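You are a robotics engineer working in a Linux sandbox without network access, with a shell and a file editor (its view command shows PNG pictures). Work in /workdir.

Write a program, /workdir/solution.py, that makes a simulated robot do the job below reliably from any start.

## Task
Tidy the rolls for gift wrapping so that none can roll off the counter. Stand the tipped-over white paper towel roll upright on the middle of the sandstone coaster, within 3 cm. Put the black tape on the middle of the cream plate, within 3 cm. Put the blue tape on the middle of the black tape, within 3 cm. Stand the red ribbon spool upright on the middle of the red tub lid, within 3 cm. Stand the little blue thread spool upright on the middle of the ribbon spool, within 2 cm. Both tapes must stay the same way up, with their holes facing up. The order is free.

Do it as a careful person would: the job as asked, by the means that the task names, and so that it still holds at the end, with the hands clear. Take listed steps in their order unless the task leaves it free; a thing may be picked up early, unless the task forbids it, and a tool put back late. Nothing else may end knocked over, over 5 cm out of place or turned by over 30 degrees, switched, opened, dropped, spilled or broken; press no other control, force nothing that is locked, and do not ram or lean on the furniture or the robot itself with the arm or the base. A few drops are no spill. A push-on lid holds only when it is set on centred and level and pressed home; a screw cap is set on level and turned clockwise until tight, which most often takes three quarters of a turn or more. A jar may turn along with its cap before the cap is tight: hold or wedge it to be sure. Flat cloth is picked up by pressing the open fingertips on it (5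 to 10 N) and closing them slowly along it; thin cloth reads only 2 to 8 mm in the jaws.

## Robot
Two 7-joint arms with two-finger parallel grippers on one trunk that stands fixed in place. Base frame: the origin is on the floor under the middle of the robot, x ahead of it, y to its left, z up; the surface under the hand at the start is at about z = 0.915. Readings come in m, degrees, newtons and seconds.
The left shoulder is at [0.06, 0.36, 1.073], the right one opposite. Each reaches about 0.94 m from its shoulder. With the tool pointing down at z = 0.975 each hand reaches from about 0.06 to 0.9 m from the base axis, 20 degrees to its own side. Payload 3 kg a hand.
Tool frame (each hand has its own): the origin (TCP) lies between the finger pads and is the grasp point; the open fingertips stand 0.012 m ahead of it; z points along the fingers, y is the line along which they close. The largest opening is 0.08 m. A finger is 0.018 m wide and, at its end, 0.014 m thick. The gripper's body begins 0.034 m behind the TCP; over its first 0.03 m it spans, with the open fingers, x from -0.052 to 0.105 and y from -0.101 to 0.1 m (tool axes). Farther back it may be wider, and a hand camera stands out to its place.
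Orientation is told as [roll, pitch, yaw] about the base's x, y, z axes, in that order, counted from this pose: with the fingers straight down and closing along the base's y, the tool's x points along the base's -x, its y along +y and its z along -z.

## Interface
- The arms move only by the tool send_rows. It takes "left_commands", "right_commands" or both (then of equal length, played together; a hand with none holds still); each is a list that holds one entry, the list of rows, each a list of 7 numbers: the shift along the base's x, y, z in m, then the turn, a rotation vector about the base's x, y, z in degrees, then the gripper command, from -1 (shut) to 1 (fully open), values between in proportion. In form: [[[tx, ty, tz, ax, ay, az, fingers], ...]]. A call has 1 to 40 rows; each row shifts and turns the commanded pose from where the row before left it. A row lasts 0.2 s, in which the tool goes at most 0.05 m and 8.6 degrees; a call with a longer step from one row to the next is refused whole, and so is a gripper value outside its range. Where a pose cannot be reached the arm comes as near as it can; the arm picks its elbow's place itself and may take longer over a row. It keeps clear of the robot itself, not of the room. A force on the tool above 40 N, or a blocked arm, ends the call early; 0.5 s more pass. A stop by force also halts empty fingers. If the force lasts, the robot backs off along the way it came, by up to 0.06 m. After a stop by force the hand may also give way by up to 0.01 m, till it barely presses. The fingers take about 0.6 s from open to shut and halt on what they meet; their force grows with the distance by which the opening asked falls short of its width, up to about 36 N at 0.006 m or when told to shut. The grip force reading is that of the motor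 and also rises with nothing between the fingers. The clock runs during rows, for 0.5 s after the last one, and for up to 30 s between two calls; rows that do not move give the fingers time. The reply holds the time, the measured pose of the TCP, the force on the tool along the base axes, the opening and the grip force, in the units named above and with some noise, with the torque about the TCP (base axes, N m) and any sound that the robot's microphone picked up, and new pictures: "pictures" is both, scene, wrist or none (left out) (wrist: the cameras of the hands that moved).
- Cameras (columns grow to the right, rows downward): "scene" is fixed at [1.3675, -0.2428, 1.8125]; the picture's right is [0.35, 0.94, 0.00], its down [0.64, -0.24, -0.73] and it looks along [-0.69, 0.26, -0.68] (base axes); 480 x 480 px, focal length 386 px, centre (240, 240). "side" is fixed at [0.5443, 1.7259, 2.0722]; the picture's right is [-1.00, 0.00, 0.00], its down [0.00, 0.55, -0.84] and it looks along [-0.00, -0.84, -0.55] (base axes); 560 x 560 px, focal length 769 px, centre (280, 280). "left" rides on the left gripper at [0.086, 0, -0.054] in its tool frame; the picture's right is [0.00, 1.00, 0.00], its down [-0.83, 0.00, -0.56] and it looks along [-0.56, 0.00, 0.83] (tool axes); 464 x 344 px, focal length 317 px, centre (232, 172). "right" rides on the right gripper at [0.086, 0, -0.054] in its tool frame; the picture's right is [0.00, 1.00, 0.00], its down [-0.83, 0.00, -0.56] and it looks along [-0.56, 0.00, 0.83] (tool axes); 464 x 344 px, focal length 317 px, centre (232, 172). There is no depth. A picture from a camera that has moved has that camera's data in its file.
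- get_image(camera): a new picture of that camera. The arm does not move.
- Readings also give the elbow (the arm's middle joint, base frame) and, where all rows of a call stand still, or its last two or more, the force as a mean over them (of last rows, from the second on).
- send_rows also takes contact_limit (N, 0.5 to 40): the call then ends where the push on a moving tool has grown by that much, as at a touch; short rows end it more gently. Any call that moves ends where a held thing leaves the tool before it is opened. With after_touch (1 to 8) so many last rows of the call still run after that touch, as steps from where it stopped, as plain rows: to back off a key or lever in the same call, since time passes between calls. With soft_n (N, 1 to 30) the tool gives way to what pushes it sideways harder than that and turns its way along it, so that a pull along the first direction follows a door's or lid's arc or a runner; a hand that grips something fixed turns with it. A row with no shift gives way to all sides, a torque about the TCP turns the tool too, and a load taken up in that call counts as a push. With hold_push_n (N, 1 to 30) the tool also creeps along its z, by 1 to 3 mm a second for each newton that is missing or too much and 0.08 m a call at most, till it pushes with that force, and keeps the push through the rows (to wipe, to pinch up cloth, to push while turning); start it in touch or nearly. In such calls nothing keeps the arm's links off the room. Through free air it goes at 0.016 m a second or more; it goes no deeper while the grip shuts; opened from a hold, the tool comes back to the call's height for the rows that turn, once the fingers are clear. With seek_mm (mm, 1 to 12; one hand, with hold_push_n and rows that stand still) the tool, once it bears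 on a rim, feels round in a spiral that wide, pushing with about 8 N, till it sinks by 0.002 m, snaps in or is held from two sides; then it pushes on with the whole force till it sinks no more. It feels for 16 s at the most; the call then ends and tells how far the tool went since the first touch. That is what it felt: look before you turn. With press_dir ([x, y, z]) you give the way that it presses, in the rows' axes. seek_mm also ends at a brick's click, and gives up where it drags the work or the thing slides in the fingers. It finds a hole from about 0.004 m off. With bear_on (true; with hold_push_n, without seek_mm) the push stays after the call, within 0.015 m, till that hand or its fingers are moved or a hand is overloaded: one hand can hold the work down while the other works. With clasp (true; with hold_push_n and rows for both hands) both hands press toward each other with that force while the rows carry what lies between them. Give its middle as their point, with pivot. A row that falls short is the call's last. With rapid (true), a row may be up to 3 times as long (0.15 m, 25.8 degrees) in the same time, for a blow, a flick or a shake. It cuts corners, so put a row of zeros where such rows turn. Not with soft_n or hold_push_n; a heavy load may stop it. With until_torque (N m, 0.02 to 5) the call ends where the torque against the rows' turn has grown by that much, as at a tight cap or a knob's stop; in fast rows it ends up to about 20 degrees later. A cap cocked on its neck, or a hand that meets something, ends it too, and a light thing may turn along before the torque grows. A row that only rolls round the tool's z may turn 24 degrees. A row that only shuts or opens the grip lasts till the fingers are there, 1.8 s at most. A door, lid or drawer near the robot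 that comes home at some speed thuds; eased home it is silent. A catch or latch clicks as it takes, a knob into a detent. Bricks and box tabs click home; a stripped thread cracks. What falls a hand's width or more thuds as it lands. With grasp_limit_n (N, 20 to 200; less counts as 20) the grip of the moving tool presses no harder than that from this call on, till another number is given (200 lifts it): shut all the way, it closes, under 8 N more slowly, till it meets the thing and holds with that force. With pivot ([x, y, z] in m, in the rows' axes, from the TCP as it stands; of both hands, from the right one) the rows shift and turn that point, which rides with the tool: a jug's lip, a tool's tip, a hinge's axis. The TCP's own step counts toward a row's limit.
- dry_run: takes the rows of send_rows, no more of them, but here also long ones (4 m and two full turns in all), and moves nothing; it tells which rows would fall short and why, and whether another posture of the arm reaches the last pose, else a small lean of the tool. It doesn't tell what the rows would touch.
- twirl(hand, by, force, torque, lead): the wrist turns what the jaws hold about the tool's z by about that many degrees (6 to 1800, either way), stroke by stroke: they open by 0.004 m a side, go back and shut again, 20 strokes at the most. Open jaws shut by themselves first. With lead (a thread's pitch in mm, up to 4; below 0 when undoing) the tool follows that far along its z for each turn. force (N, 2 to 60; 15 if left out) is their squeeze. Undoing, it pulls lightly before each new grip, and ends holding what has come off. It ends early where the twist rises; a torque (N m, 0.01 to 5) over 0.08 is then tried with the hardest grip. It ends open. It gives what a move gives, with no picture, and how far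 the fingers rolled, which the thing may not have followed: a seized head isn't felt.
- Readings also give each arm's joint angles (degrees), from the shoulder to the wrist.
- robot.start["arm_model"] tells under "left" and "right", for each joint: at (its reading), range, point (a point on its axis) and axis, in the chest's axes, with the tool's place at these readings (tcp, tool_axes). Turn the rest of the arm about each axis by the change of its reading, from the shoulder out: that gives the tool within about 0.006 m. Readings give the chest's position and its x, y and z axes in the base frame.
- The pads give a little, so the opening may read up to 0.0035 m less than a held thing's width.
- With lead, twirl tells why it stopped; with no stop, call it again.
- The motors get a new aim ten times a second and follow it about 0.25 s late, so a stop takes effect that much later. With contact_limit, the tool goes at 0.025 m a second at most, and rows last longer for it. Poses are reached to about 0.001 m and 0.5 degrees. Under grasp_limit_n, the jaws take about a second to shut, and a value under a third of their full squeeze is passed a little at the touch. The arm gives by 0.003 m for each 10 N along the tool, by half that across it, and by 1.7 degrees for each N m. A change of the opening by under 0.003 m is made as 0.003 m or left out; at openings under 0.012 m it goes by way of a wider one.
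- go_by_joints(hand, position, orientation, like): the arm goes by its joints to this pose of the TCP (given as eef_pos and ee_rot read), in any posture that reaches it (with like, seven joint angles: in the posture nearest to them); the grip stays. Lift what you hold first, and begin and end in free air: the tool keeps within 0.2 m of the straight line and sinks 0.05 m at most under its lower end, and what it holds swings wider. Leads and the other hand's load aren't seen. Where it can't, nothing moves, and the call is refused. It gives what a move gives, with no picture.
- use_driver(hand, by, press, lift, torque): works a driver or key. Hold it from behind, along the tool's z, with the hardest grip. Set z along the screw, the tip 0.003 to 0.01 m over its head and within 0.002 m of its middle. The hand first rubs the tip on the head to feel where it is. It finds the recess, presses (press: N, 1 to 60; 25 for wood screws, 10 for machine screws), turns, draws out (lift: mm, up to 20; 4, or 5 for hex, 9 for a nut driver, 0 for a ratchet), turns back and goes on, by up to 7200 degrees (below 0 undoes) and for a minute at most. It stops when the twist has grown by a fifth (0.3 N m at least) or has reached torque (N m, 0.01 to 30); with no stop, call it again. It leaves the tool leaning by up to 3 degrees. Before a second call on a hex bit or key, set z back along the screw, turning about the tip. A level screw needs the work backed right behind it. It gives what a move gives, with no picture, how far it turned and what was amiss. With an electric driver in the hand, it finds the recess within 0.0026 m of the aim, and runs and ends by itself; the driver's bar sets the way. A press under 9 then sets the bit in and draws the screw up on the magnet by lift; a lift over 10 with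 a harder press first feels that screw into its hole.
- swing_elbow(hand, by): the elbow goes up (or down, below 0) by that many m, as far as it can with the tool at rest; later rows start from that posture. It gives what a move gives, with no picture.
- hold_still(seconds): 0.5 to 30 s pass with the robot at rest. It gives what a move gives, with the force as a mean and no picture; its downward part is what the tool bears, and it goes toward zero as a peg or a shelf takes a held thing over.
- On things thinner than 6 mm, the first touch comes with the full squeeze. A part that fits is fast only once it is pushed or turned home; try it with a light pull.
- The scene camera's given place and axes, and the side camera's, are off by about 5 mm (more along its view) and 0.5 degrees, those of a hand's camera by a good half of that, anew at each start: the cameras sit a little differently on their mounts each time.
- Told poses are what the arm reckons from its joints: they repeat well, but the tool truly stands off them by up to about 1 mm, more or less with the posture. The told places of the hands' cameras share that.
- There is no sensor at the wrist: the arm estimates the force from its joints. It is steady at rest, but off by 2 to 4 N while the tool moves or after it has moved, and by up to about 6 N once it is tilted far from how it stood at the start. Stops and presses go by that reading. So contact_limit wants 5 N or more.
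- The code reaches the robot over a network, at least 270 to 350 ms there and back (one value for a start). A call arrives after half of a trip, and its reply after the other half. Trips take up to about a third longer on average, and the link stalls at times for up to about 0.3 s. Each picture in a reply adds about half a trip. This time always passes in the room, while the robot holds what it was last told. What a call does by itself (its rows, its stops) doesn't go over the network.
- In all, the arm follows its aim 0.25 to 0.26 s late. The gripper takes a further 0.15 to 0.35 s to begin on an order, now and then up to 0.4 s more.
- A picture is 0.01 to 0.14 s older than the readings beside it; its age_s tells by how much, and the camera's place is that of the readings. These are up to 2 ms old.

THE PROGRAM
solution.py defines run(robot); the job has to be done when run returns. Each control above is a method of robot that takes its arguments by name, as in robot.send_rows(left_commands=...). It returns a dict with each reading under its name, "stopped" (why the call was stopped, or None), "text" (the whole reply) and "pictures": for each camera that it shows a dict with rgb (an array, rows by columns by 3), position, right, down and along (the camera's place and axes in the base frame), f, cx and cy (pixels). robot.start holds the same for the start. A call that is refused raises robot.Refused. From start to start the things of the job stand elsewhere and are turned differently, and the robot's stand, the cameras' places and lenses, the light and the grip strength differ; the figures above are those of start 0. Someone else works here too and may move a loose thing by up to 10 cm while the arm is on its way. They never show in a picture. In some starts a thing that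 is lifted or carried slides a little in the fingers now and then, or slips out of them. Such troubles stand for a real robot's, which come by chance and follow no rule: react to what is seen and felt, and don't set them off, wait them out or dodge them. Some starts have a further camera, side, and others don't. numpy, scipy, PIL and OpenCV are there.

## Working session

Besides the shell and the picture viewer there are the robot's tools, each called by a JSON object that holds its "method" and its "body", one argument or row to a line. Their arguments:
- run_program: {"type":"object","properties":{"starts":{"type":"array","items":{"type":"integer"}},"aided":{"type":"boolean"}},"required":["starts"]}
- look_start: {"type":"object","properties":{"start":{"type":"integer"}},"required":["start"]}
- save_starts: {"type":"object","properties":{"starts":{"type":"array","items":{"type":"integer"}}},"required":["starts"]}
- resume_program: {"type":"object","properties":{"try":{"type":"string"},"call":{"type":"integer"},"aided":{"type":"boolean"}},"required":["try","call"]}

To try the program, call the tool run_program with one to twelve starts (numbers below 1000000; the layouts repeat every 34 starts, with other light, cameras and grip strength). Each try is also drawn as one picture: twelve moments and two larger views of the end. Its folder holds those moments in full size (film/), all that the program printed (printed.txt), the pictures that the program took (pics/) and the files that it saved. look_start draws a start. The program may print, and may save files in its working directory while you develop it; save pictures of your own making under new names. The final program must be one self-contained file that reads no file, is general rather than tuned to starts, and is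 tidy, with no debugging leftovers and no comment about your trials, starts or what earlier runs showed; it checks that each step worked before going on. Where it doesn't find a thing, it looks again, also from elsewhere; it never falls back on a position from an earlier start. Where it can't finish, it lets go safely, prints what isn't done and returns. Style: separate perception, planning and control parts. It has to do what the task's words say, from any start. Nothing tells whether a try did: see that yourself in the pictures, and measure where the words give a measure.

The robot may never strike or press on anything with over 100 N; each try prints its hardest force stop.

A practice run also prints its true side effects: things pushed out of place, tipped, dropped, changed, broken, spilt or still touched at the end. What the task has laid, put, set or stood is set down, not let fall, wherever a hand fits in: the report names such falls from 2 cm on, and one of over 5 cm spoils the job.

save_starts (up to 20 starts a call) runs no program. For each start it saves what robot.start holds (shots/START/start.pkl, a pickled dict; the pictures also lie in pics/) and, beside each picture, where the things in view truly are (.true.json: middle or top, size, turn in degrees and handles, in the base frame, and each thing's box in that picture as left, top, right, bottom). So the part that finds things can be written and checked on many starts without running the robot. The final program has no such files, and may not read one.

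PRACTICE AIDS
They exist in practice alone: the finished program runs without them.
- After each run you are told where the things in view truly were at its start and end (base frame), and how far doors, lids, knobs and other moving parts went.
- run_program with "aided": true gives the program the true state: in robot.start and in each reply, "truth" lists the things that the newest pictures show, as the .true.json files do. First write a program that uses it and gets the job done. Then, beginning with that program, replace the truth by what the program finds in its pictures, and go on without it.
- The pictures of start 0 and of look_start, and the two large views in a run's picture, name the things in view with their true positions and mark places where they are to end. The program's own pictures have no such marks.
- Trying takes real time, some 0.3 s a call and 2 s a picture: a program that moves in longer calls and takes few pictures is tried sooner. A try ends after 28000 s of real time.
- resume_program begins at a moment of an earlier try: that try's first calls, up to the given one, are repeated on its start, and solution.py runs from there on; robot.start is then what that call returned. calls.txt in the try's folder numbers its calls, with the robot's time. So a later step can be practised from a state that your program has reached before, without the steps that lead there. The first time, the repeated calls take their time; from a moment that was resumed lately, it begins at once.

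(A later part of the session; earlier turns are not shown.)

```bash
cd /workdir && cat src/f_plan.py
```

```text
# ======================================================================================
# Planning: grasps, set-downs, routes and viewpoints
# ======================================================================================

YAWS = [turn(UP, yaw) for yaw in range(0, 360, 15)]
USUAL_WAYS = 8.    # what two plain routes cost
TIGHT = 55.        # what a grasp costs that may brush against something
TOP_DOWN = 14.     # what it costs to stand the roll on its top
REGRASP = 10.      # what it costs to take a thing a second time
LIFT = 0.05
SAG = 0.033        # how far a load can slide down in the jaws and still hang in them


@dataclass(frozen=True, eq=False)
class Grasp:
    """A pose in which the jaws can shut on a thing, and from how far back they look at it first.

    At full `stretch` of the arm, the lift has to retrace the way in which the hand came.
    """
    pose: Pose
    cost: float
    look_from: float = 0.10
    pause_at: float = 0.045
    stretch: float = 0.

    def back(self, by):
        return backed(self.pose, by)

    def lifted(self):
        return self.pose.shifted(LIFT * (UP - self.stretch * self.pose.R[:, 2] * [1, 1, 0]))

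    def following(self, before, after):
        """The same grasp on a thing that has shifted or, lying, has turned a little."""
        angle = (bearing(after.axis) - bearing(before.axis) + 90) % 180 - 90 if before.lean > 55 else 0.
        spin = turn(UP, angle)
        place = after.centre + spin @ (self.pose.p - before.centre)
        return replace(self, pose=Pose(place, spin @ self.pose.R))


def clear_opening(kind):
    """How wide the jaws open to come to a thing or to leave it."""
    return 0.054 if kind.core else min(FULL_OPENING, 2 * kind.radius + 0.03)


def backed(pose, by):
    return pose.shifted(-by * pose.R[:, 2])


def likeness(a, b):
    """How nearly the palm takes up the same room in two poses, from 0 to 1."""
    first, second = (pose.to_base([[0, -0.1, -0.06], [0, 0.1, -0.06]]) for pose in (a, b))
    return max(0., 1 - min(np.linalg.norm(first - second), np.linalg.norm(first - second[::-1])) / 0.12)


def tool_axes(closing, down, tilt):
    """Axes that close along one direction and point along another, tilted to raise the camera."""
    return np.c_[np.cross(closing, down), closing, down] @ turn([0, 1, 0], tilt)


def grasps_of(thing, shoulder):
    """A tape is pinched by its wall; the spools and the roll are taken across their bodies."""
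    kind = thing.kind
    axis = thing.axis * (1 if thing.axis[2] >= 0 else -1)
    if thing.lean < (30 if kind is ROLL else 55):
        a, b = across(axis)
        rays = [np.cos(angle) * a + np.sin(angle) * b for angle in np.radians(range(0, 360, 20))]
        if kind.core:
            grip = thing.centre + axis * 0.005
            return [Grasp(Pose(grip + ray * (kind.radius - 0.0095), tool_axes(side * ray, -axis, tilt)),
                          abs(tilt) / 12)
                    for ray in rays for side in (-1, 1) for tilt in (-15, 0, 20)]
        # A spool's end would catch on the pads' upper edge if it were taken less deeply.
        grip = thing.centre + axis * (kind.height / 2 - 0.022 if kind is ROLL else 0.0025)
        return [Grasp(Pose(grip, tool_axes(ray, -axis, tilt)), abs(tilt) / 25)
                for ray in rays for tilt in (-20, -10, 0, 12, 24, 34) + (44,) * (kind is THREAD)]
    if kind.core:
        return []
    closing = unit(np.cross(axis, UP))
    down = np.cross(axis, closing)
    if kind is ROLL:
        grasps = []
        for side, tilt, along in itertools.product((-1, 1), range(-12, 13, 6), np.linspace(-0.1, 0.1, 11)):
            short = 0.006 + 0.01 * np.radians(abs(tilt))  # keeps the palm off the roll
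            pose = Pose(thing.centre + along * axis - short * down, tool_axes(side * closing, down, tilt))
            stretch = ramp(gap(pose.p, shoulder), 0.78, 0.84)
            cost = abs(tilt) / 12 + (along / 0.03) ** 2 + 20 * (abs(along) > 0.09)
            grasps.append(Grasp(pose, cost, 0.17 - 0.09 * stretch, 0.06, stretch))
        return grasps
    turns = [(tool_axes(side * closing, down, tilt), along) for side in (-1, 1)
             for tilt in (-34, -28, -20, -10, 20, 35, 45) for along in (-0.006, 0, 0.006)]
    turns += [(tool_axes(side * axis, down, tilt), 0) for side in (-1, 1) for tilt in (-20, 0, 20, 35)]
    return [Grasp(Pose(thing.centre + along * axis - 0.22 * kind.radius * R[:, 2], R), abs(along) / 0.002,
                  0.10, 0.03 + kind.radius) for R, along in turns]


def hooks_of(tape):
    """Paths on which the shut fingers dip into a tape's hole, draw it along the counter and leave it."""
    paths = []
    for angle, side, tilt in itertools.product(range(0, 360, 15), (-1, 1), (-22, 0, 25, 38)):
        ray = heading(angle)
        R = tool_axes(side * np.cross(UP, ray), -UP, tilt)
        inside = Pose(tape.seat + ray * (tape.kind.core - 0.022) + 0.005 * R[:, 2], R)
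        if R[:, 2] @ ray < 0.01:
            out = inside.shifted(0.08 * ray)
            paths.append([backed(inside, 0.06), inside, out, backed(out, 0.06)])
    return paths


def cheapest(costs, sorts, count, alike):
    """The indices of so many of the cheapest options that are not barred, few of them of one sort."""
    kept, taken = [], collections.Counter()
    for k in np.argsort(costs):
        taken[sorts[k]] += 1
        if costs[k] < BARRED and taken[sorts[k]] <= alike:
            kept.append(k)
    return kept[:count]


def rested_on(pose, load, seat, axis=None):
    """The pose in which the load rests on the seat, with its axis turned the shortest way.

    Unless an axis is given, the load stands or lies, whichever it is nearer to.
    """
    now = pose.R @ load.axis
    if axis is None:
        axis = unit(now * (UP if load.out_of_tool(pose).lean < 55 else 1 - UP))
    lever = np.cross(now, axis)
    R = turn(unit(lever), np.degrees(np.arctan2(np.linalg.norm(lever), now @ axis))) @ pose.R
    return Pose(seat + UP * replace(load, axis=axis).half_height - R @ load.centre, R)


def set_downs(pose, load, seat, as_it_is=False):
    """The poses in which a load can be let go: upright, or else lying if it lies in the jaws."""
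    axes = [None] if as_it_is or load.out_of_tool(pose).lean < 55 else [UP, -UP]
    options = [rested_on(pose, load, seat, axis) for axis in axes]
    return [Pose(seat + spin @ (option.p - seat), spin @ option.R)
            for option in options if option.R[2, 2] < 0.335 for spin in YAWS]


def ways_between(start, goal, laden):
    """Paths that rise, pass a waypoint and come down again. With a load they may also rise late."""
    shift, swing = start.step_to(goal)
    angle, aside = np.linalg.norm(swing), np.cross(UP, unit(shift * [1, 1, 0]))
    turned = [angle / 2] + ([angle / 2 - 180] + [0.] * laden) * int(angle > 50)
    late = 1 - 0.22 / (gap(start.p, goal.p) + 1e-6)
    parts = (0.5, late) if laden and shift[2] > 0.03 and late > 0.3 else (0.5,)
    low, high = sorted((start.p[2], goal.p[2]))
    paths = []
    for floor, rise, detour, by, part in itertools.product(
            (low, high), (0., 0.04, 0.09, 0.15, 0.22, 0.3), (0., -0.1, 0.1, -0.22, 0.22), turned, parts):
        level = floor + rise
        first, last = (pose.at_height(max(level, pose.p[2])) for pose in (start, goal))
        middle = start.p + part * shift + detour * aside
        middle[2] = level if laden else (first.p[2] + last.p[2]) / 2
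        firsts = [first] + [start.shifted(UP * 0.03)] * int(laden and level > start.p[2] + 0.08)
        waypoint = Pose(middle, turn(unit(swing), by) @ start.R)
        lasts = [last] + [goal.shifted(0.15 * unit((middle - goal.p) * [1, 1, 0]))] * int(
            laden and level < goal.p[2] - 0.03 and gap(middle, goal.p) > 0.18)
        paths += [[start, first, waypoint, last, goal] for first in firsts for last in lasts]
    return paths


def facing(hand, point):
    """Poses high over the counter in which this hand's camera looks at the point."""
    for x, y, z in itertools.product(np.arange(0.28, 0.9, 0.12), np.arange(-0.16, 0.72, 0.12), (1.36, 1.48)):
        eye = np.array([x, SIDE[hand] * y, z])
        ray = unit(point - eye)
        for roll in range(0, 360, 60):
            R = tool_axes(turn(ray, roll) @ unit(np.cross(UP, ray) + [0, 1e-6, 0]), ray, CAMERA_LEAN)
            if R[2, 2] < -0.75 and np.linalg.norm(point - eye) < 0.9:
                yield Pose(eye - R @ CAMERA_PLACE, R)


def surface(load):
    """Points on a held thing, in the tool frame."""
    rims = load.rims(count=8)
    parts = np.linspace(0, 1, 2 + int(load.kind.height / 0.06))
    return np.concatenate([rims[:8] + part * (rims[8:] - rims[:8]) for part in parts])


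def along_paths(paths, steps):
    """Places and tool axes along paths (equally long lists of poses), so many for each leg."""
    P = np.array([[pose.p for pose in path] for path in paths])
    R = np.array([[pose.R for pose in path] for path in paths])
    places, turns = [], []
    for leg, count in enumerate(steps):
        swing = Rotation.from_matrix(R[:, leg + 1] @ R[:, leg].swapaxes(1, 2)).as_rotvec()
        for part in np.arange(1, count + 1) / count:
            places.append(P[:, leg] + part * (P[:, leg + 1] - P[:, leg]))
            turns.append(Rotation.from_rotvec(part * swing).as_matrix() @ R[:, leg])
    return np.stack(places, axis=1), np.stack(turns, axis=1)


@dataclass(frozen=True, eq=False)
class Plan:
    """How one hand takes a thing and where it lets go of it."""
    cost: float
    hand: str
    grasp: Grasp
    release: Pose


class Planner:
    """Chooses among ways to move by playing them through on the arms' models."""

    def __init__(self, rig, clutter, things):
        self.rig, self.clutter, self.things = rig, clutter, things
        self.failed_grasps = []

    def crowding(self, hand, points, radii, ignore=()):
        """The cost of having these balls (any shape by balls by 3) near to anything."""
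        room = self.clutter.distance(points) - radii
        cost = closeness(room, 0.035, 6, -0.022) + 3000 * np.clip(0.006 - room.min(axis=-1), 0, 0.03)
        cost += closeness(points[..., 2] - COUNTER_Z - radii, 0.012, 1, -0.001)
        gaps = [(distance_from(thing, points) - radii).min(axis=-1)
                for thing in [*self.things.values(), self.rig.held(other(hand))]
                if thing and thing.kind not in ignore]
        cost += closeness(np.stack(gaps, axis=-1), 0.025, 5, -0.002) if gaps else 0
        return cost + near_arm(points, radii, *self.rig.balls(other(hand)))

    def danger_below(self, points, goal):
        """How bad it would be if a load slipped here: over clutter, other things or the edge."""
        over_edge = ramp(self.clutter.relief.front - points[..., 0], -0.02, 0.02)
        danger = (self.clutter.height(points) > 0.03) + 2 * over_edge
        for thing in self.things.values():
            if gap(thing.centre, goal) > thing.kind.radius:
                danger += distance_from(thing, points * [1, 1, 0] + UP * thing.centre[2]) < 0.01
        return danger

    def floor_under(self, thing):
        """The height of the highest seat under the thing's middle."""
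        return max((base.seat[2] for base in self.things.values()
                    if base.kind is not thing.kind and gap(base.centre, thing.centre) < base.kind.radius),
                   default=COUNTER_Z)

    def posture_cost(self, hand, q, opening, ignore=()):
        """The cost of the arm's being in these postures (any shape by 7)."""
        arm, flat = self.rig.arms[hand], q.reshape(-1, 7)
        parts = [self.crowding(hand, *arm.balls(part, opening), ignore)
                 for part in np.array_split(flat, len(flat) // 1500 + 1)]
        return np.concatenate(parts).reshape(q.shape[:-1]) + arm.strain(q)

    def reach(self, hand, q, paths, steps, checked, opening, ignore=()):
        """The end postures of paths, and their cost by the last `checked` steps.

        The way there is left to `route`, which may also turn the wrist the other way round.
        """
        arm = self.rig.arms[hand]
        start = np.broadcast_to(q, (len(paths), 7))
        postures, misses = arm.follow(start, *along_paths(paths, steps))
        low, high = arm.limits[6]
        rolled = postures[:, -checked:].copy()
        rolled[..., 6] -= 2 * np.pi * np.round((rolled[:, -1:, 6] - (low + high) / 2) / (2 * np.pi))
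        postures[..., 6] = (low + high) / 2
        cost = (np.minimum(0.5 * arm.strain(postures).max(axis=1), 25)
                + BARRED * (misses[:, -checked:].max(axis=1) > 0.003)
                + 0.4 * np.linalg.norm(rolled[:, -1] - start, axis=1))
        hopeful = cost < max(BARRED / 2, cost.min() + 1)
        cost[hopeful] += self.posture_cost(hand, rolled[hopeful], opening, ignore).max(axis=1)
        cost[~hopeful] += BARRED
        return rolled, cost

    def route(self, hand, goal, opening, load=None, start=None, q=None):
        """The cheapest way to a pose: (cost, waypoints, end posture). A load is carried low."""
        start = start or self.rig.pose(hand)
        q = self.rig.posture(hand) if q is None else q
        paths, ignore = ways_between(start, goal, bool(load)), (load.kind,) if load else ()
        places, turns = along_paths([[start] + path for path in paths], (1, 3, 9, 9, 3))
        postures, misses = self.rig.arms[hand].follow(np.tile(q, (len(paths), 1)), places, turns)
        costs = self.posture_cost(hand, postures, opening, ignore) + BARRED * (misses > 0.006)
        lengths = np.linalg.norm(np.diff(places, axis=1), axis=2)
        total = 2 * lengths.sum(axis=1) + 0.3 * np.linalg.norm(np.diff(postures, axis=1), axis=2).sum(axis=1)
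        if load:
            points = places[:, :, None] + surface(load) @ turns.swapaxes(2, 3)
            costs += self.crowding(hand, points, 0.003, ignore)
            costs += np.minimum(self.crowding(hand, points - SAG * UP, 0, ignore), 30)
            danger = self.danger_below(points, goal.to_base(load.centre))
            fall = points[..., 2].min(axis=2) - COUNTER_Z + 0.15 * (danger.max(axis=2) + danger.mean(axis=2))
            total += 40 * np.sum(fall[:, 1:] * (lengths + 0.005), axis=1)
        # Where the hand is now cannot be helped: at first, only what gets worse counts.
        costs = np.maximum(costs - costs[:, :1] * np.interp(np.arange(costs.shape[1]), (7, 9), (1, 0)), 0)
        total += costs.max(axis=1) + costs.mean(axis=1)
        best = np.argmin(total)
        return total[best], paths[best][1:], postures[best, -1]

    def retreat(self, hand, by):
        """Where an empty hand can draw back to by about this much, or None."""
        pose = self.rig.pose(hand)
        inward = unit(self.rig.arms[hand].shoulder - pose.p)
        goals = [backed(pose, by), backed(pose, by / 2).shifted(UP * by), pose.shifted(UP * by),
                 pose.shifted((UP / 2 + inward) * by)]
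        _, costs = self.reach(hand, self.rig.posture(hand), [[pose, goal] for goal in goals], (2,), 2,
                              self.rig.opening(hand))
        return goals[np.argmin(costs + [0, 2, 4, 3])] if costs.min() < BARRED else None

    def releases(self, hand, grips, seat, opening, as_it_is):
        """For (pose, posture, load) in `grips`, rows of (cost, index of the grip, release)."""
        options = [(index, release) for index, (pose, _, load) in enumerate(grips)
                   for release in set_downs(pose, load, seat, as_it_is)]
        if not options:
            return []
        paths = [[grips[index][0], release.shifted(UP * LIFT), release, backed(release, 0.08)]
                 for index, release in options]
        starts = np.array([grips[index][1] for index, _ in options])
        _, costs = self.reach(hand, starts, paths, (8, 1, 2), 4, opening, (grips[0][2].kind,))
        if grips[0][2].kind is ROLL:
            costs += [TOP_DOWN * (release.R[2] @ grips[index][2].axis < -0.5) for index, release in options]
        return [(cost, *option) for cost, option in zip(costs, options)]

    def best_release(self, hand, seat, as_it_is=False):
        """Where to let go of what the hand holds: (cost, release, waypoints to just above it)."""
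        load = self.rig.loads[hand]
        options = self.releases(hand, [(self.rig.pose(hand), self.rig.posture(hand), load)], seat,
                                clear_opening(load.kind), as_it_is)
        tried = [(2 * BARRED, None, None)]
        for cost, _, release in sorted(options, key=lambda option: option[0])[:5]:
            way_cost, way, _ = self.route(hand, release.shifted(UP * LIFT), self.rig.opening(hand), load)
            tried.append((cost + way_cost, release, way))
        return min(tried, key=lambda option: option[0])

    def plans(self, hand, thing, seat, as_it_is):
        """This hand's pairs of a grasp and a release, costed without the ways to and between them."""
        grasps = grasps_of(thing, self.rig.arms[hand].shoulder)
        if not grasps:
            return
        start, q, opening = self.rig.pose(hand), self.rig.posture(hand), clear_opening(thing.kind)
        paths = [[start, grasp.back(grasp.look_from), grasp.back(grasp.pause_at), grasp.pose, grasp.lifted()]
                 for grasp in grasps]
        postures, costs = self.reach(hand, q, paths, (10, 1, 1, 1), 4, opening, (thing.kind,))
        failed = [pose for place, pose in self.failed_grasps if gap(place, thing.centre) < 0.02]
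        costs += [grasp.cost + 80 * sum(likeness(grasp.pose, pose) for pose in failed) for grasp in grasps]
        loads = [thing.into_tool(grasp.pose) for grasp in grasps]
        holds = [tuple(np.round(np.r_[load.centre, load.axis], 3)) for load in loads]
        kept = cheapest(costs, holds, 60, 9)
        grips = [(paths[k][-1], postures[k, -1], loads[k]) for k in kept]
        for cost, index, release in self.releases(hand, grips, seat, opening, as_it_is):
            grasp = replace(grasps[kept[index]], cost=costs[kept[index]])
            top_heavy = max(0., seat[2] + thing.kind.height / 2 - release.p[2]) / 0.01
            yield Plan(cost + grasp.cost + top_heavy, hand, grasp, release)

    def transfer(self, thing, seat, as_it_is=False):
        """The best plan for taking a thing and standing it on the seat, or None."""
        options = [plan for hand in HANDS for plan in self.plans(hand, thing, seat, as_it_is)]
        best, least = None, BARRED
        for k in cheapest([plan.cost for plan in options], [plan.grasp for plan in options], 10, 2):
            plan = options[k]
            if plan.cost + USUAL_WAYS < least and (cost := plan.cost + self.ways_cost(plan, thing)) < least:
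                best, least = replace(plan, cost=cost), cost
        return best

    def ways_cost(self, plan, thing):
        """The cost of a plan's two routes: to the thing, and with it to its place."""
        grasp, hand = plan.grasp, plan.hand
        above, raised = grasp.back(grasp.look_from), grasp.lifted()
        cost, _, q = self.route(hand, above, clear_opening(thing.kind))
        down_and_up = along_paths([[above, grasp.pose, raised]], (3, 1))
        q = self.rig.arms[hand].follow(q[None], *down_and_up)[0][0, -1]
        opening, load = 0. if thing.kind.core else 2 * thing.kind.radius, thing.into_tool(grasp.pose)
        return cost + self.route(hand, plan.release.shifted(UP * LIFT), opening, load, raised, q)[0]

    def stopover(self, thing, seat, direct):
        """A plan and a spot for standing a lying thing up near the robot first, if that is easier."""
        if thing.lean > 55 and direct.cost > 1.5 * USUAL_WAYS + REGRASP:
            for spot in self.free_spots(thing.kind, np.r_[0.5, seat[1], COUNTER_Z]):
                plan = self.transfer(thing, spot)
                if plan and plan.cost + REGRASP < direct.cost:
                    return plan, spot
        return None, None

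    def way_out(self, tape):
        """The best hand and path for drawing a tape out of a corner, or None."""
        if not tape.kind.core or tape.lean > 10 or self.floor_under(tape) > COUNTER_Z:
            return None
        paths, options = hooks_of(tape), []
        rims = np.array([tape.rims() + path[2].p - path[1].p + 0.015 * UP for path in paths])
        for hand in HANDS:
            whole = [[self.rig.pose(hand)] + path for path in paths]
            _, costs = self.reach(hand, self.rig.posture(hand), whole, (10, 1, 2, 1), 5, 0., (tape.kind,))
            costs += 2 * self.crowding(hand, rims, 0., (tape.kind,))
            costs += BARRED * (rims[..., 0].min(axis=1) < self.clutter.relief.front)
            options.append((costs.min(), hand, paths[np.argmin(costs)]))
        cost, hand, path = min(options, key=lambda option: option[0])
        return (hand, path) if cost < 2 * TIGHT else None

    def viewpoint(self, hand, target, seen_from=()):
        """A pose from which this hand's camera sees the target, or None.

        It leaves the other hand room to draw back, and keeps away from places tried before.
        """
        poses = list(facing(hand, target.centre))
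        if not poses:
            return None
        paths = [[self.rig.pose(hand), pose] for pose in poses]
        ends, cost = self.reach(hand, self.rig.posture(hand), paths, (10,), 1, FULL_OPENING)
        eyes = np.array([pose.to_base(CAMERA_PLACE) for pose in poses])
        rims = target.rims(count=6)
        sight = rims + np.linspace(0.12, 0.9, 16)[:, None, None] * (eyes[:, None, None] - rims)
        hidden = self.clutter.distance(sight) < -0.01
        centres, sizes = self.rig.balls(other(hand))
        cost += near_arm(*self.rig.arms[hand].balls(ends[:, 0], FULL_OPENING),
                         centres - 0.1 * self.rig.pose(other(hand)).R[:, 2], sizes)
        for centre, size in zip(centres, sizes):
            hidden |= dot(sight - centre, sight - centre) < size ** 2
        distances = np.linalg.norm(eyes - target.centre, axis=1)
        slants = np.linalg.norm((eyes - target.centre)[:, :2], axis=1) / distances
        cost += 25 * hidden.any(axis=1).mean(axis=1) + 15 * distances + 20 * np.maximum(0, 0.35 - slants)
        for origin in seen_from:
            cost += 80 * np.maximum(0, 0.3 - np.linalg.norm(eyes - origin, axis=1))
        return next((poses[k] for k in np.argsort(cost)[:4]
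                     if cost[k] < BARRED and self.route(hand, poses[k], FULL_OPENING)[0] < BARRED), None)

    def free_spots(self, kind, near):
        """A few places on the open counter where a thing can be stood for a while, best first."""
        relief = self.clutter.relief
        inland = ndimage.distance_transform_edt(ndimage.binary_closing(relief.counter)) * relief.grid.cell
        spots = relief.grid.place(np.argwhere(inland > kind.radius + 0.02))
        spots = np.c_[spots, np.full(len(spots), COUNTER_Z)]
        raised = spots + 0.02 * UP
        gaps = [distance_from(thing, raised) for thing in self.things.values() if thing.kind is not kind]
        room = np.min(gaps + [self.clutter.distance(raised) - 0.03], axis=0) - kind.radius
        cost = (np.linalg.norm(spots - near, axis=1) + 4 * np.maximum(0, 0.08 - room)
                + 2 * np.maximum(0, spots[:, 0] - 0.65) + BARRED * (room < 0.02))
        chosen = []
        while len(chosen) < 3 and len(cost) and cost.min() < BARRED:
            chosen.append(spots[np.argmin(cost)])
            cost[np.linalg.norm(spots - chosen[-1], axis=1) < 0.12] = BARRED
        return chosen
```

```bash
cd /workdir && cat rp.py dev.py && cat src/g_rig.py && ls runs | tail -12
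```

```text
"""Offline helpers on logged runs: rebuild the program's state at a logged perception or planning call."""
import pickle,glob,numpy as np,cv2,sys,warnings
from viz import save,tile
import sol as S
from sol import *
import os
NEW=os.environ.get('NEW')
np.set_printoptions(precision=3,suppress=True,linewidth=200)
warnings.filterwarnings('ignore',message='Gimbal')
KINDS={k.name:k for k in (ROLL,COASTER,BLACK_TAPE,BLUE_TAPE,PLATE,RIBBON,THREAD,LID)}
TN={ROLL:'paper towel roll',COASTER:'sandstone coaster',BLACK_TAPE:'duct tape',BLUE_TAPE:'masking tape',PLATE:'side plate',RIBBON:'ribbon spool',THREAD:'thread spool',LID:'food tub lid'}
def ang(p): return Rotation.from_matrix(p.R @ TOOL_DOWN).as_euler('xyz', degrees=True)
class Run:
    class Refused(Exception): pass
    def __init__(s,run,st):
        s.d=f'runs/{run}_start{st}'; s.L=[]
        with open(s.d+'/log.pkl','rb') as f:
            while True:
                try: s.L.append(pickle.load(f))
                except EOFError: break
        s.calls={e[0]:e for e in s.L if e[1] not in('state','setup')}
        s.states=[e for e in s.L if e[1]=='state']
        s.start=s.reply(0); s.job=Job(s); j=s.job
        su=[e[3] for e in s.L if e[1]=='setup']
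        if su:
            su=su[0]; j.cameras.mounts,j.cameras.counter=su['mounts'],su['counter']
            R=Relief.__new__(Relief); vars(R).update(su['relief']); R.grid=Grid(0.01); s.relief=R
            if NEW and os.path.exists(s.d+'/relief.pkl'): vars(R).update(pickle.load(open(s.d+'/relief.pkl','rb')))
    def planner(s):
        if not s.job.planner: s.job.planner=Planner(s.job.rig,Clutter(s.relief),s.job.things)
        return s.job.planner
    def reply(s,n):
        r=dict(s.calls[n][3]); P={}
        for c,p in r.get('pictures',{}).items():
            im=cv2.imdecode(p['rgb'],1)
            P[c]=dict(p,rgb=np.ascontiguousarray(im[...,::-1]))
        r['pictures']=P; return r
    def at(s,n):
        while n not in s.calls or s.calls[n][1]=='get_image': n-=1
        s.job.rig.reading=s.calls[n][3]
    def truth(s,n):
        T={}
        for k in range(n+1):
            tr=s.calls[k][3].get('truth') if k in s.calls else None
            tr=tr['things'] if isinstance(tr,dict) else tr
            for t in tr or []: T[t['name']]=t
        return T
    def get_image(s,camera): return s.reply(s._n)
    def shot(s,n,raw=False):
        s.at(n); s._n=n; c=s.calls[n][2]['camera']
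        sh=s.job.cameras.raw(c) if raw else s.job.cameras.take_one(c); sh.n=n; return sh
    def un(s,x):
        if isinstance(x,list): return [s.un(y) for y in x]
        if isinstance(x,tuple) and x and isinstance(x[0],str):
            if x[0]=='K': return KINDS[x[1]]
            if x[0]=='T': return Thing(KINDS[x[1]],*x[2:])
            if x[0]=='S': return s.shot(x[1])
            if x[0]=='P': return Pose(*x[1:])
        return x
    def load(s,e):
        n,_,name,st=e; j=s.job
        args=s.un(st['args']); kw={k:s.un(v) for k,v in st['kw'].items()}; s.at(n)
        j.things.clear(); j.things.update({t.kind:t for t in s.un(st['things'])})
        j.rig.loads={h:s.un(l) for h,l in st['loads'].items()}
        return args,kw
    def state(s,n,name,k=0):
        return s.load([e for e in s.states if e[0]==n and e[2]==name][k])
def overlay(sh,things=(),mask=True):
    im=sh.rgb.copy()
    if mask: im[sh.usable==0]=im[sh.usable==0]//4*3+np.uint8([60,0,0])
    for t,col in zip(things,[(0,255,0),(255,0,255),(0,255,255),(255,255,0)]*3):
        if t:
          for p in sh.project(t.rims(count=24)): cv2.circle(im,tuple(np.clip(p,-999,999).astype(int).tolist()),1,col,-1)
    return im


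# ---- development logging ----
import pickle as _pk, time as _time, traceback as _tb, resource as _rs, warnings as _w
_w.filterwarnings('ignore',message='Gimbal')
_F=open('log.txt','w',buffering=1)
_TN={ROLL:'paper towel roll',COASTER:'sandstone coaster',BLACK_TAPE:'duct tape',BLUE_TAPE:'masking tape',PLATE:'side plate',RIBBON:'ribbon spool',THREAD:'thread spool',LID:'food tub lid'}
_TRUE={}; _NOW=[0.,0]
np.set_printoptions(precision=1,suppress=True,linewidth=220)
def _say(*a): print('%6.1f'%_NOW[0],*a,file=_F)
def _dump(*x):
    with open('log.pkl','ab') as f: _pk.dump(x,f)
def _ang(p): return Rotation.from_matrix(p.R @ TOOL_DOWN).as_euler('xyz', degrees=True)
def _v(x,k=1000): return '('+' '.join('%.0f'%(k*y) for y in x)+')'
class _Robot:
    def __init__(s,r): s._r=r; s.start=r.start; s.Refused=r.Refused; s.n=0; s.note('start',{},r.start)
    def note(s,name,k,r):
        _NOW[:]=r.get('time_s',_NOW[0]),s.n
        tr=r.get('truth'); tr=tr['things'] if isinstance(tr,dict) else tr
        for t in tr or []: _TRUE[t['name']]=t
        q=dict(r); q.pop('text',None)
        q['pictures']={c:dict(p,rgb=cv2.imencode('.jpg',p['rgb'][...,::-1],[1,92])[1]) for c,p in r.get('pictures',{}).items()}
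        _dump(s.n,name,k,q)
    def __getattr__(s,name):
        def call(**k):
            s.n+=1
            try: r=getattr(s._r,name)(**k)
            except s.Refused as e: _say('  #%d REFUSED'%s.n,name,e); raise
            s.note(name,k,r)
            if name!='get_image':
                hs=[h for h in HANDS if h+'_commands' in k] or [k.get('hand') or 'left']
                h=hs[0]
                _say('  #%d'%s.n,name[:4],''.join(x[0] for x in hs),len(k.get(h+'_commands',[[]])[0]),_v(r[h+'_eef_pos']),_v(r[h+'_ee_rot'],1),'q',_v(r[h+'_joint angles'],1),'F',_v(r[h+'_force'],1),'w %.1f/%.0f'%(r[h+'_grip_width']*1000,r[h+'_grasp_force']),(r['stopped'] or '')[:70],*[l for l in r.get('text','').split('\n') if 'sound' in l.lower()])
            return r
        return call
def _d(x):
    if isinstance(x,Kind): return x.name
    if isinstance(x,Step): return x.kind.name
    if isinstance(x,Thing):
        t=_TRUE.get(_TN[x.kind]); e=' err%s t%s'%(_v(x.centre-t['centre']),t.get('tilt')) if t else ''
        return '<%s %s l%.0f b%.0f q%.2f w%.2f%s>'%(x.kind.name,_v(x.centre),x.lean,bearing(x.axis),x.quality,x.weight,e)
    if isinstance(x,Plan): return '<plan %.0f %s g%s%s r%s%s>'%(x.cost,x.hand,_v(x.grasp.pose.p),_v(_ang(x.grasp.pose),1),_v(x.release.p),_v(_ang(x.release),1))
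    if isinstance(x,Pose): return '<%s%s>'%(_v(x.p),_v(_ang(x),1))
    if isinstance(x,Shot): return x.camera[:2]+str(x.n)
    if isinstance(x,(list,tuple)): return '['+' '.join(_d(y) for y in x[:4])+']'
    if isinstance(x,np.ndarray): return _v(np.degrees(x),1) if x.shape==(7,) else _v(x)
    if isinstance(x,float): return '%.2f'%x
    return str(x)[:30] if isinstance(x,(str,bool,int,type(None))) else ''
def _plain(x):
    if isinstance(x,Kind): return ('K',x.name)
    if isinstance(x,Thing): return ('T',x.kind.name,x.centre,x.axis,x.spin,x.quality,x.weight)
    if isinstance(x,Shot): return ('S',x.n)
    if isinstance(x,Pose): return ('P',x.p,x.R)
    if isinstance(x,(list,tuple)): return [_plain(y) for y in x]
    return x
_JOB=[]
def _wrap(cls,name,pre=False):
    f=getattr(cls,name)
    def g(self,*a,**k):
        if pre: name=='rest' or _say(name,*map(_d,a))
        else:
            j=_JOB[0]; _dump(_NOW[1],'state',name,dict(args=_plain(a),kw={q:_plain(v) for q,v in k.items()},things=_plain(list(j.things.values())),loads={h:_plain(l) for h,l in j.rig.loads.items()}))
        t=_time.process_time()
        try: r=f(self,*a,**k)
        except Setback as e:
            if not hasattr(e,'said'): _say('SETBACK in',name,e); e.said=1
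            raise
        except Exception as e:
            if not hasattr(e,'said'): _say('EXC',_tb.format_exc()); e.said=1
            raise
        if not pre:
            shown=[r,self.rig.held(a[0])] if name=='has_turned' else r
            if name=='confirm': shown=[a[0] not in self.lost,self.things[a[0]]]
            if name=='best_release': shown=r[:2]; a=a[:1]
            _say(' ',name,*[_d(x) if not isinstance(x,Thing) else x.kind.name for x in a[:2]],'->',_d(shown),'%.1fs'%(_time.process_time()-t))
        return r
    setattr(cls,name,g)
for _n in ('attempt','pick','line_up','set_down','put_aside','lower_anywhere','let_go','find_again','inspect','move_aside','survey','rest','give_up_load','draw_out'): _wrap(Job,_n,True)
for _n in ('find','track','look_closely','confirm'): _wrap(Scene,_n)
_wrap(Job,'has_turned')
for _n in ('transfer','best_release','viewpoint'): _wrap(Planner,_n)
def _patch():
    raw,init,survey=Cameras.raw,Job.__init__,Job.survey
    def r(self,c):
        s=raw(self,c); s.n=_NOW[1]; return s
    def i(self,robot): init(self,robot); _JOB[:]=[self]
    def sv(self):
        survey(self); R=self.planner.clutter.relief
        _dump(_NOW[1],'setup','',dict(mounts=self.cameras.mounts,counter=self.cameras.counter,relief={k:v for k,v in vars(R).items() if k!='grid'}))
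    Cameras.raw,Job.__init__,Job.survey=r,i,sv
_patch()
_run=run
def run(robot):
    try: _run(_Robot(robot))
    except Exception: _say(_tb.format_exc()); raise
    finally: _say('end; MB',_rs.getrusage(0).ru_maxrss//1024,'cpu',_time.process_time())


# ======================================================================================
# Control: moving the arms and the jaws
# ======================================================================================

class Setback(Exception):
    """A step did not work out; the job looks again and starts the step anew."""


class Rig:
    """The robot, with its last readings and what each hand holds (in its tool frame)."""
    FREE, LADEN, CAREFUL = (0.04, 7.), (0.026, 5.5), (0.015, 3.)

    def __init__(self, robot):
        self.robot, self.reading = robot, robot.start
        chest = np.array(robot.start['chest position']), np.array(robot.start['chest axes'])
        self.arms = {hand: Arm(robot.start['arm_model'][hand], *chest) for hand in HANDS}
        self.jaws = dict.fromkeys(HANDS, FULL_OPENING)
        self.loads = dict.fromkeys(HANDS)

    def pose(self, hand):
        return Pose.from_reading(self.reading[f'{hand}_eef_pos'], self.reading[f'{hand}_ee_rot'])

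    def posture(self, hand):
        return np.radians(self.reading[f'{hand}_joint angles'])

    def opening(self, hand):
        return self.reading[f'{hand}_grip_width']

    def held(self, hand):
        """What this hand holds, in the base frame, or None."""
        return self.loads[hand] and self.loads[hand].out_of_tool(self.pose(hand))

    def balls(self, hand):
        (centres,), radii = self.arms[hand].balls(self.posture(hand)[None], self.opening(hand))
        return centres, radii

    def row(self, hand, shift=(0, 0, 0), swing=(0, 0, 0)):
        return [float(value) for value in (*shift, *swing, 2 * self.jaws[hand] / FULL_OPENING - 1)]

    def rows(self, hand, waypoints, pace, least=0):
        rows = []
        for a, b in zip([self.pose(hand)] + waypoints, waypoints):
            shift, swing = a.step_to(b)
            need = max(np.linalg.norm(shift) / pace[0], np.linalg.norm(swing) / pace[1])
            count = max(least, int(np.ceil(need)) if need > 0.01 else 0)
            rows += [self.row(hand, shift / count, swing / count) for _ in range(count)]
        return rows

    def send(self, commands, **options):
        """Play rows for one hand or both. Returns why they were stopped, or None."""
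        for first in range(0, max(map(len, commands.values())), 40):
            call = {f'{hand}_commands': [rows[first:first + 40]] for hand, rows in commands.items()}
            self.reading = self.robot.send_rows(**call, **options)
            if self.reading['stopped']:
                return self.reading['stopped']
        return None

    def move(self, hand, waypoints, pace=None):
        """Move through free air, and make sure of having arrived with the load still in hand."""
        pace = pace or (self.LADEN if self.loads[hand] else self.FREE)
        stopped = self.send({hand: self.rows(hand, waypoints, pace)})
        self.check_load(hand)
        shift, swing = self.pose(hand).step_to(waypoints[-1])
        if stopped or np.linalg.norm(shift) > 0.015 or np.linalg.norm(swing) > 6:
            raise Setback(f'the {hand} hand did not arrive ({stopped or "out of reach"})')

    def move_both(self, goals):
        count = max(len(self.rows(hand, [goal], self.FREE)) for hand, goal in goals.items())
        return self.send({hand: self.rows(hand, [goal], self.FREE, count) for hand, goal in goals.items()})

    def feel(self, hand, goal, force):
        """Move gently to the goal or to a touch. Returns whether it was a touch."""
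        stopped = self.send({hand: self.rows(hand, [goal], (0.004, 2.))}, contact_limit=force)
        self.check_load(hand)
        return bool(stopped)

    def ease_in(self, hand, goal):
        """Move gently to the goal. Returns False if something is in the way."""
        return not self.feel(hand, goal, 8) or np.linalg.norm(self.pose(hand).p - goal.p) < 0.005

    def set_jaws(self, hand, opening):
        self.jaws[hand] = opening
        self.send({hand: [self.row(hand)]})

    def fits(self, hand, load):
        """Whether the jaws stand as far apart as this load is wide between them."""
        kind = load.kind
        width = kind.radius - kind.core + 0.003 if kind.core else 2 * (kind.wound_radius or kind.radius)
        width = kind.height if abs(load.axis[1]) > 0.7 else width
        return -0.3 * width - 0.002 < self.opening(hand) - width < 0.007

    def is_empty(self, hand):
        return self.opening(hand) < 0.004

    def check_load(self, hand):
        load = self.loads[hand]
        if load and ('left the tool' in str(self.reading['stopped']) or self.is_empty(hand)):
            raise Setback(f'the {load.kind.name} slipped')

    def raise_elbow(self, hand):
        try:
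            self.reading = self.robot.swing_elbow(hand=hand, by=0.3)
        except self.robot.Refused:
            pass
025_start215
026_start215
027_start215
028_start215
029_start11
029_start13
029_start17
029_start20
029_start26
029_start3
029_start5
029_start9
```

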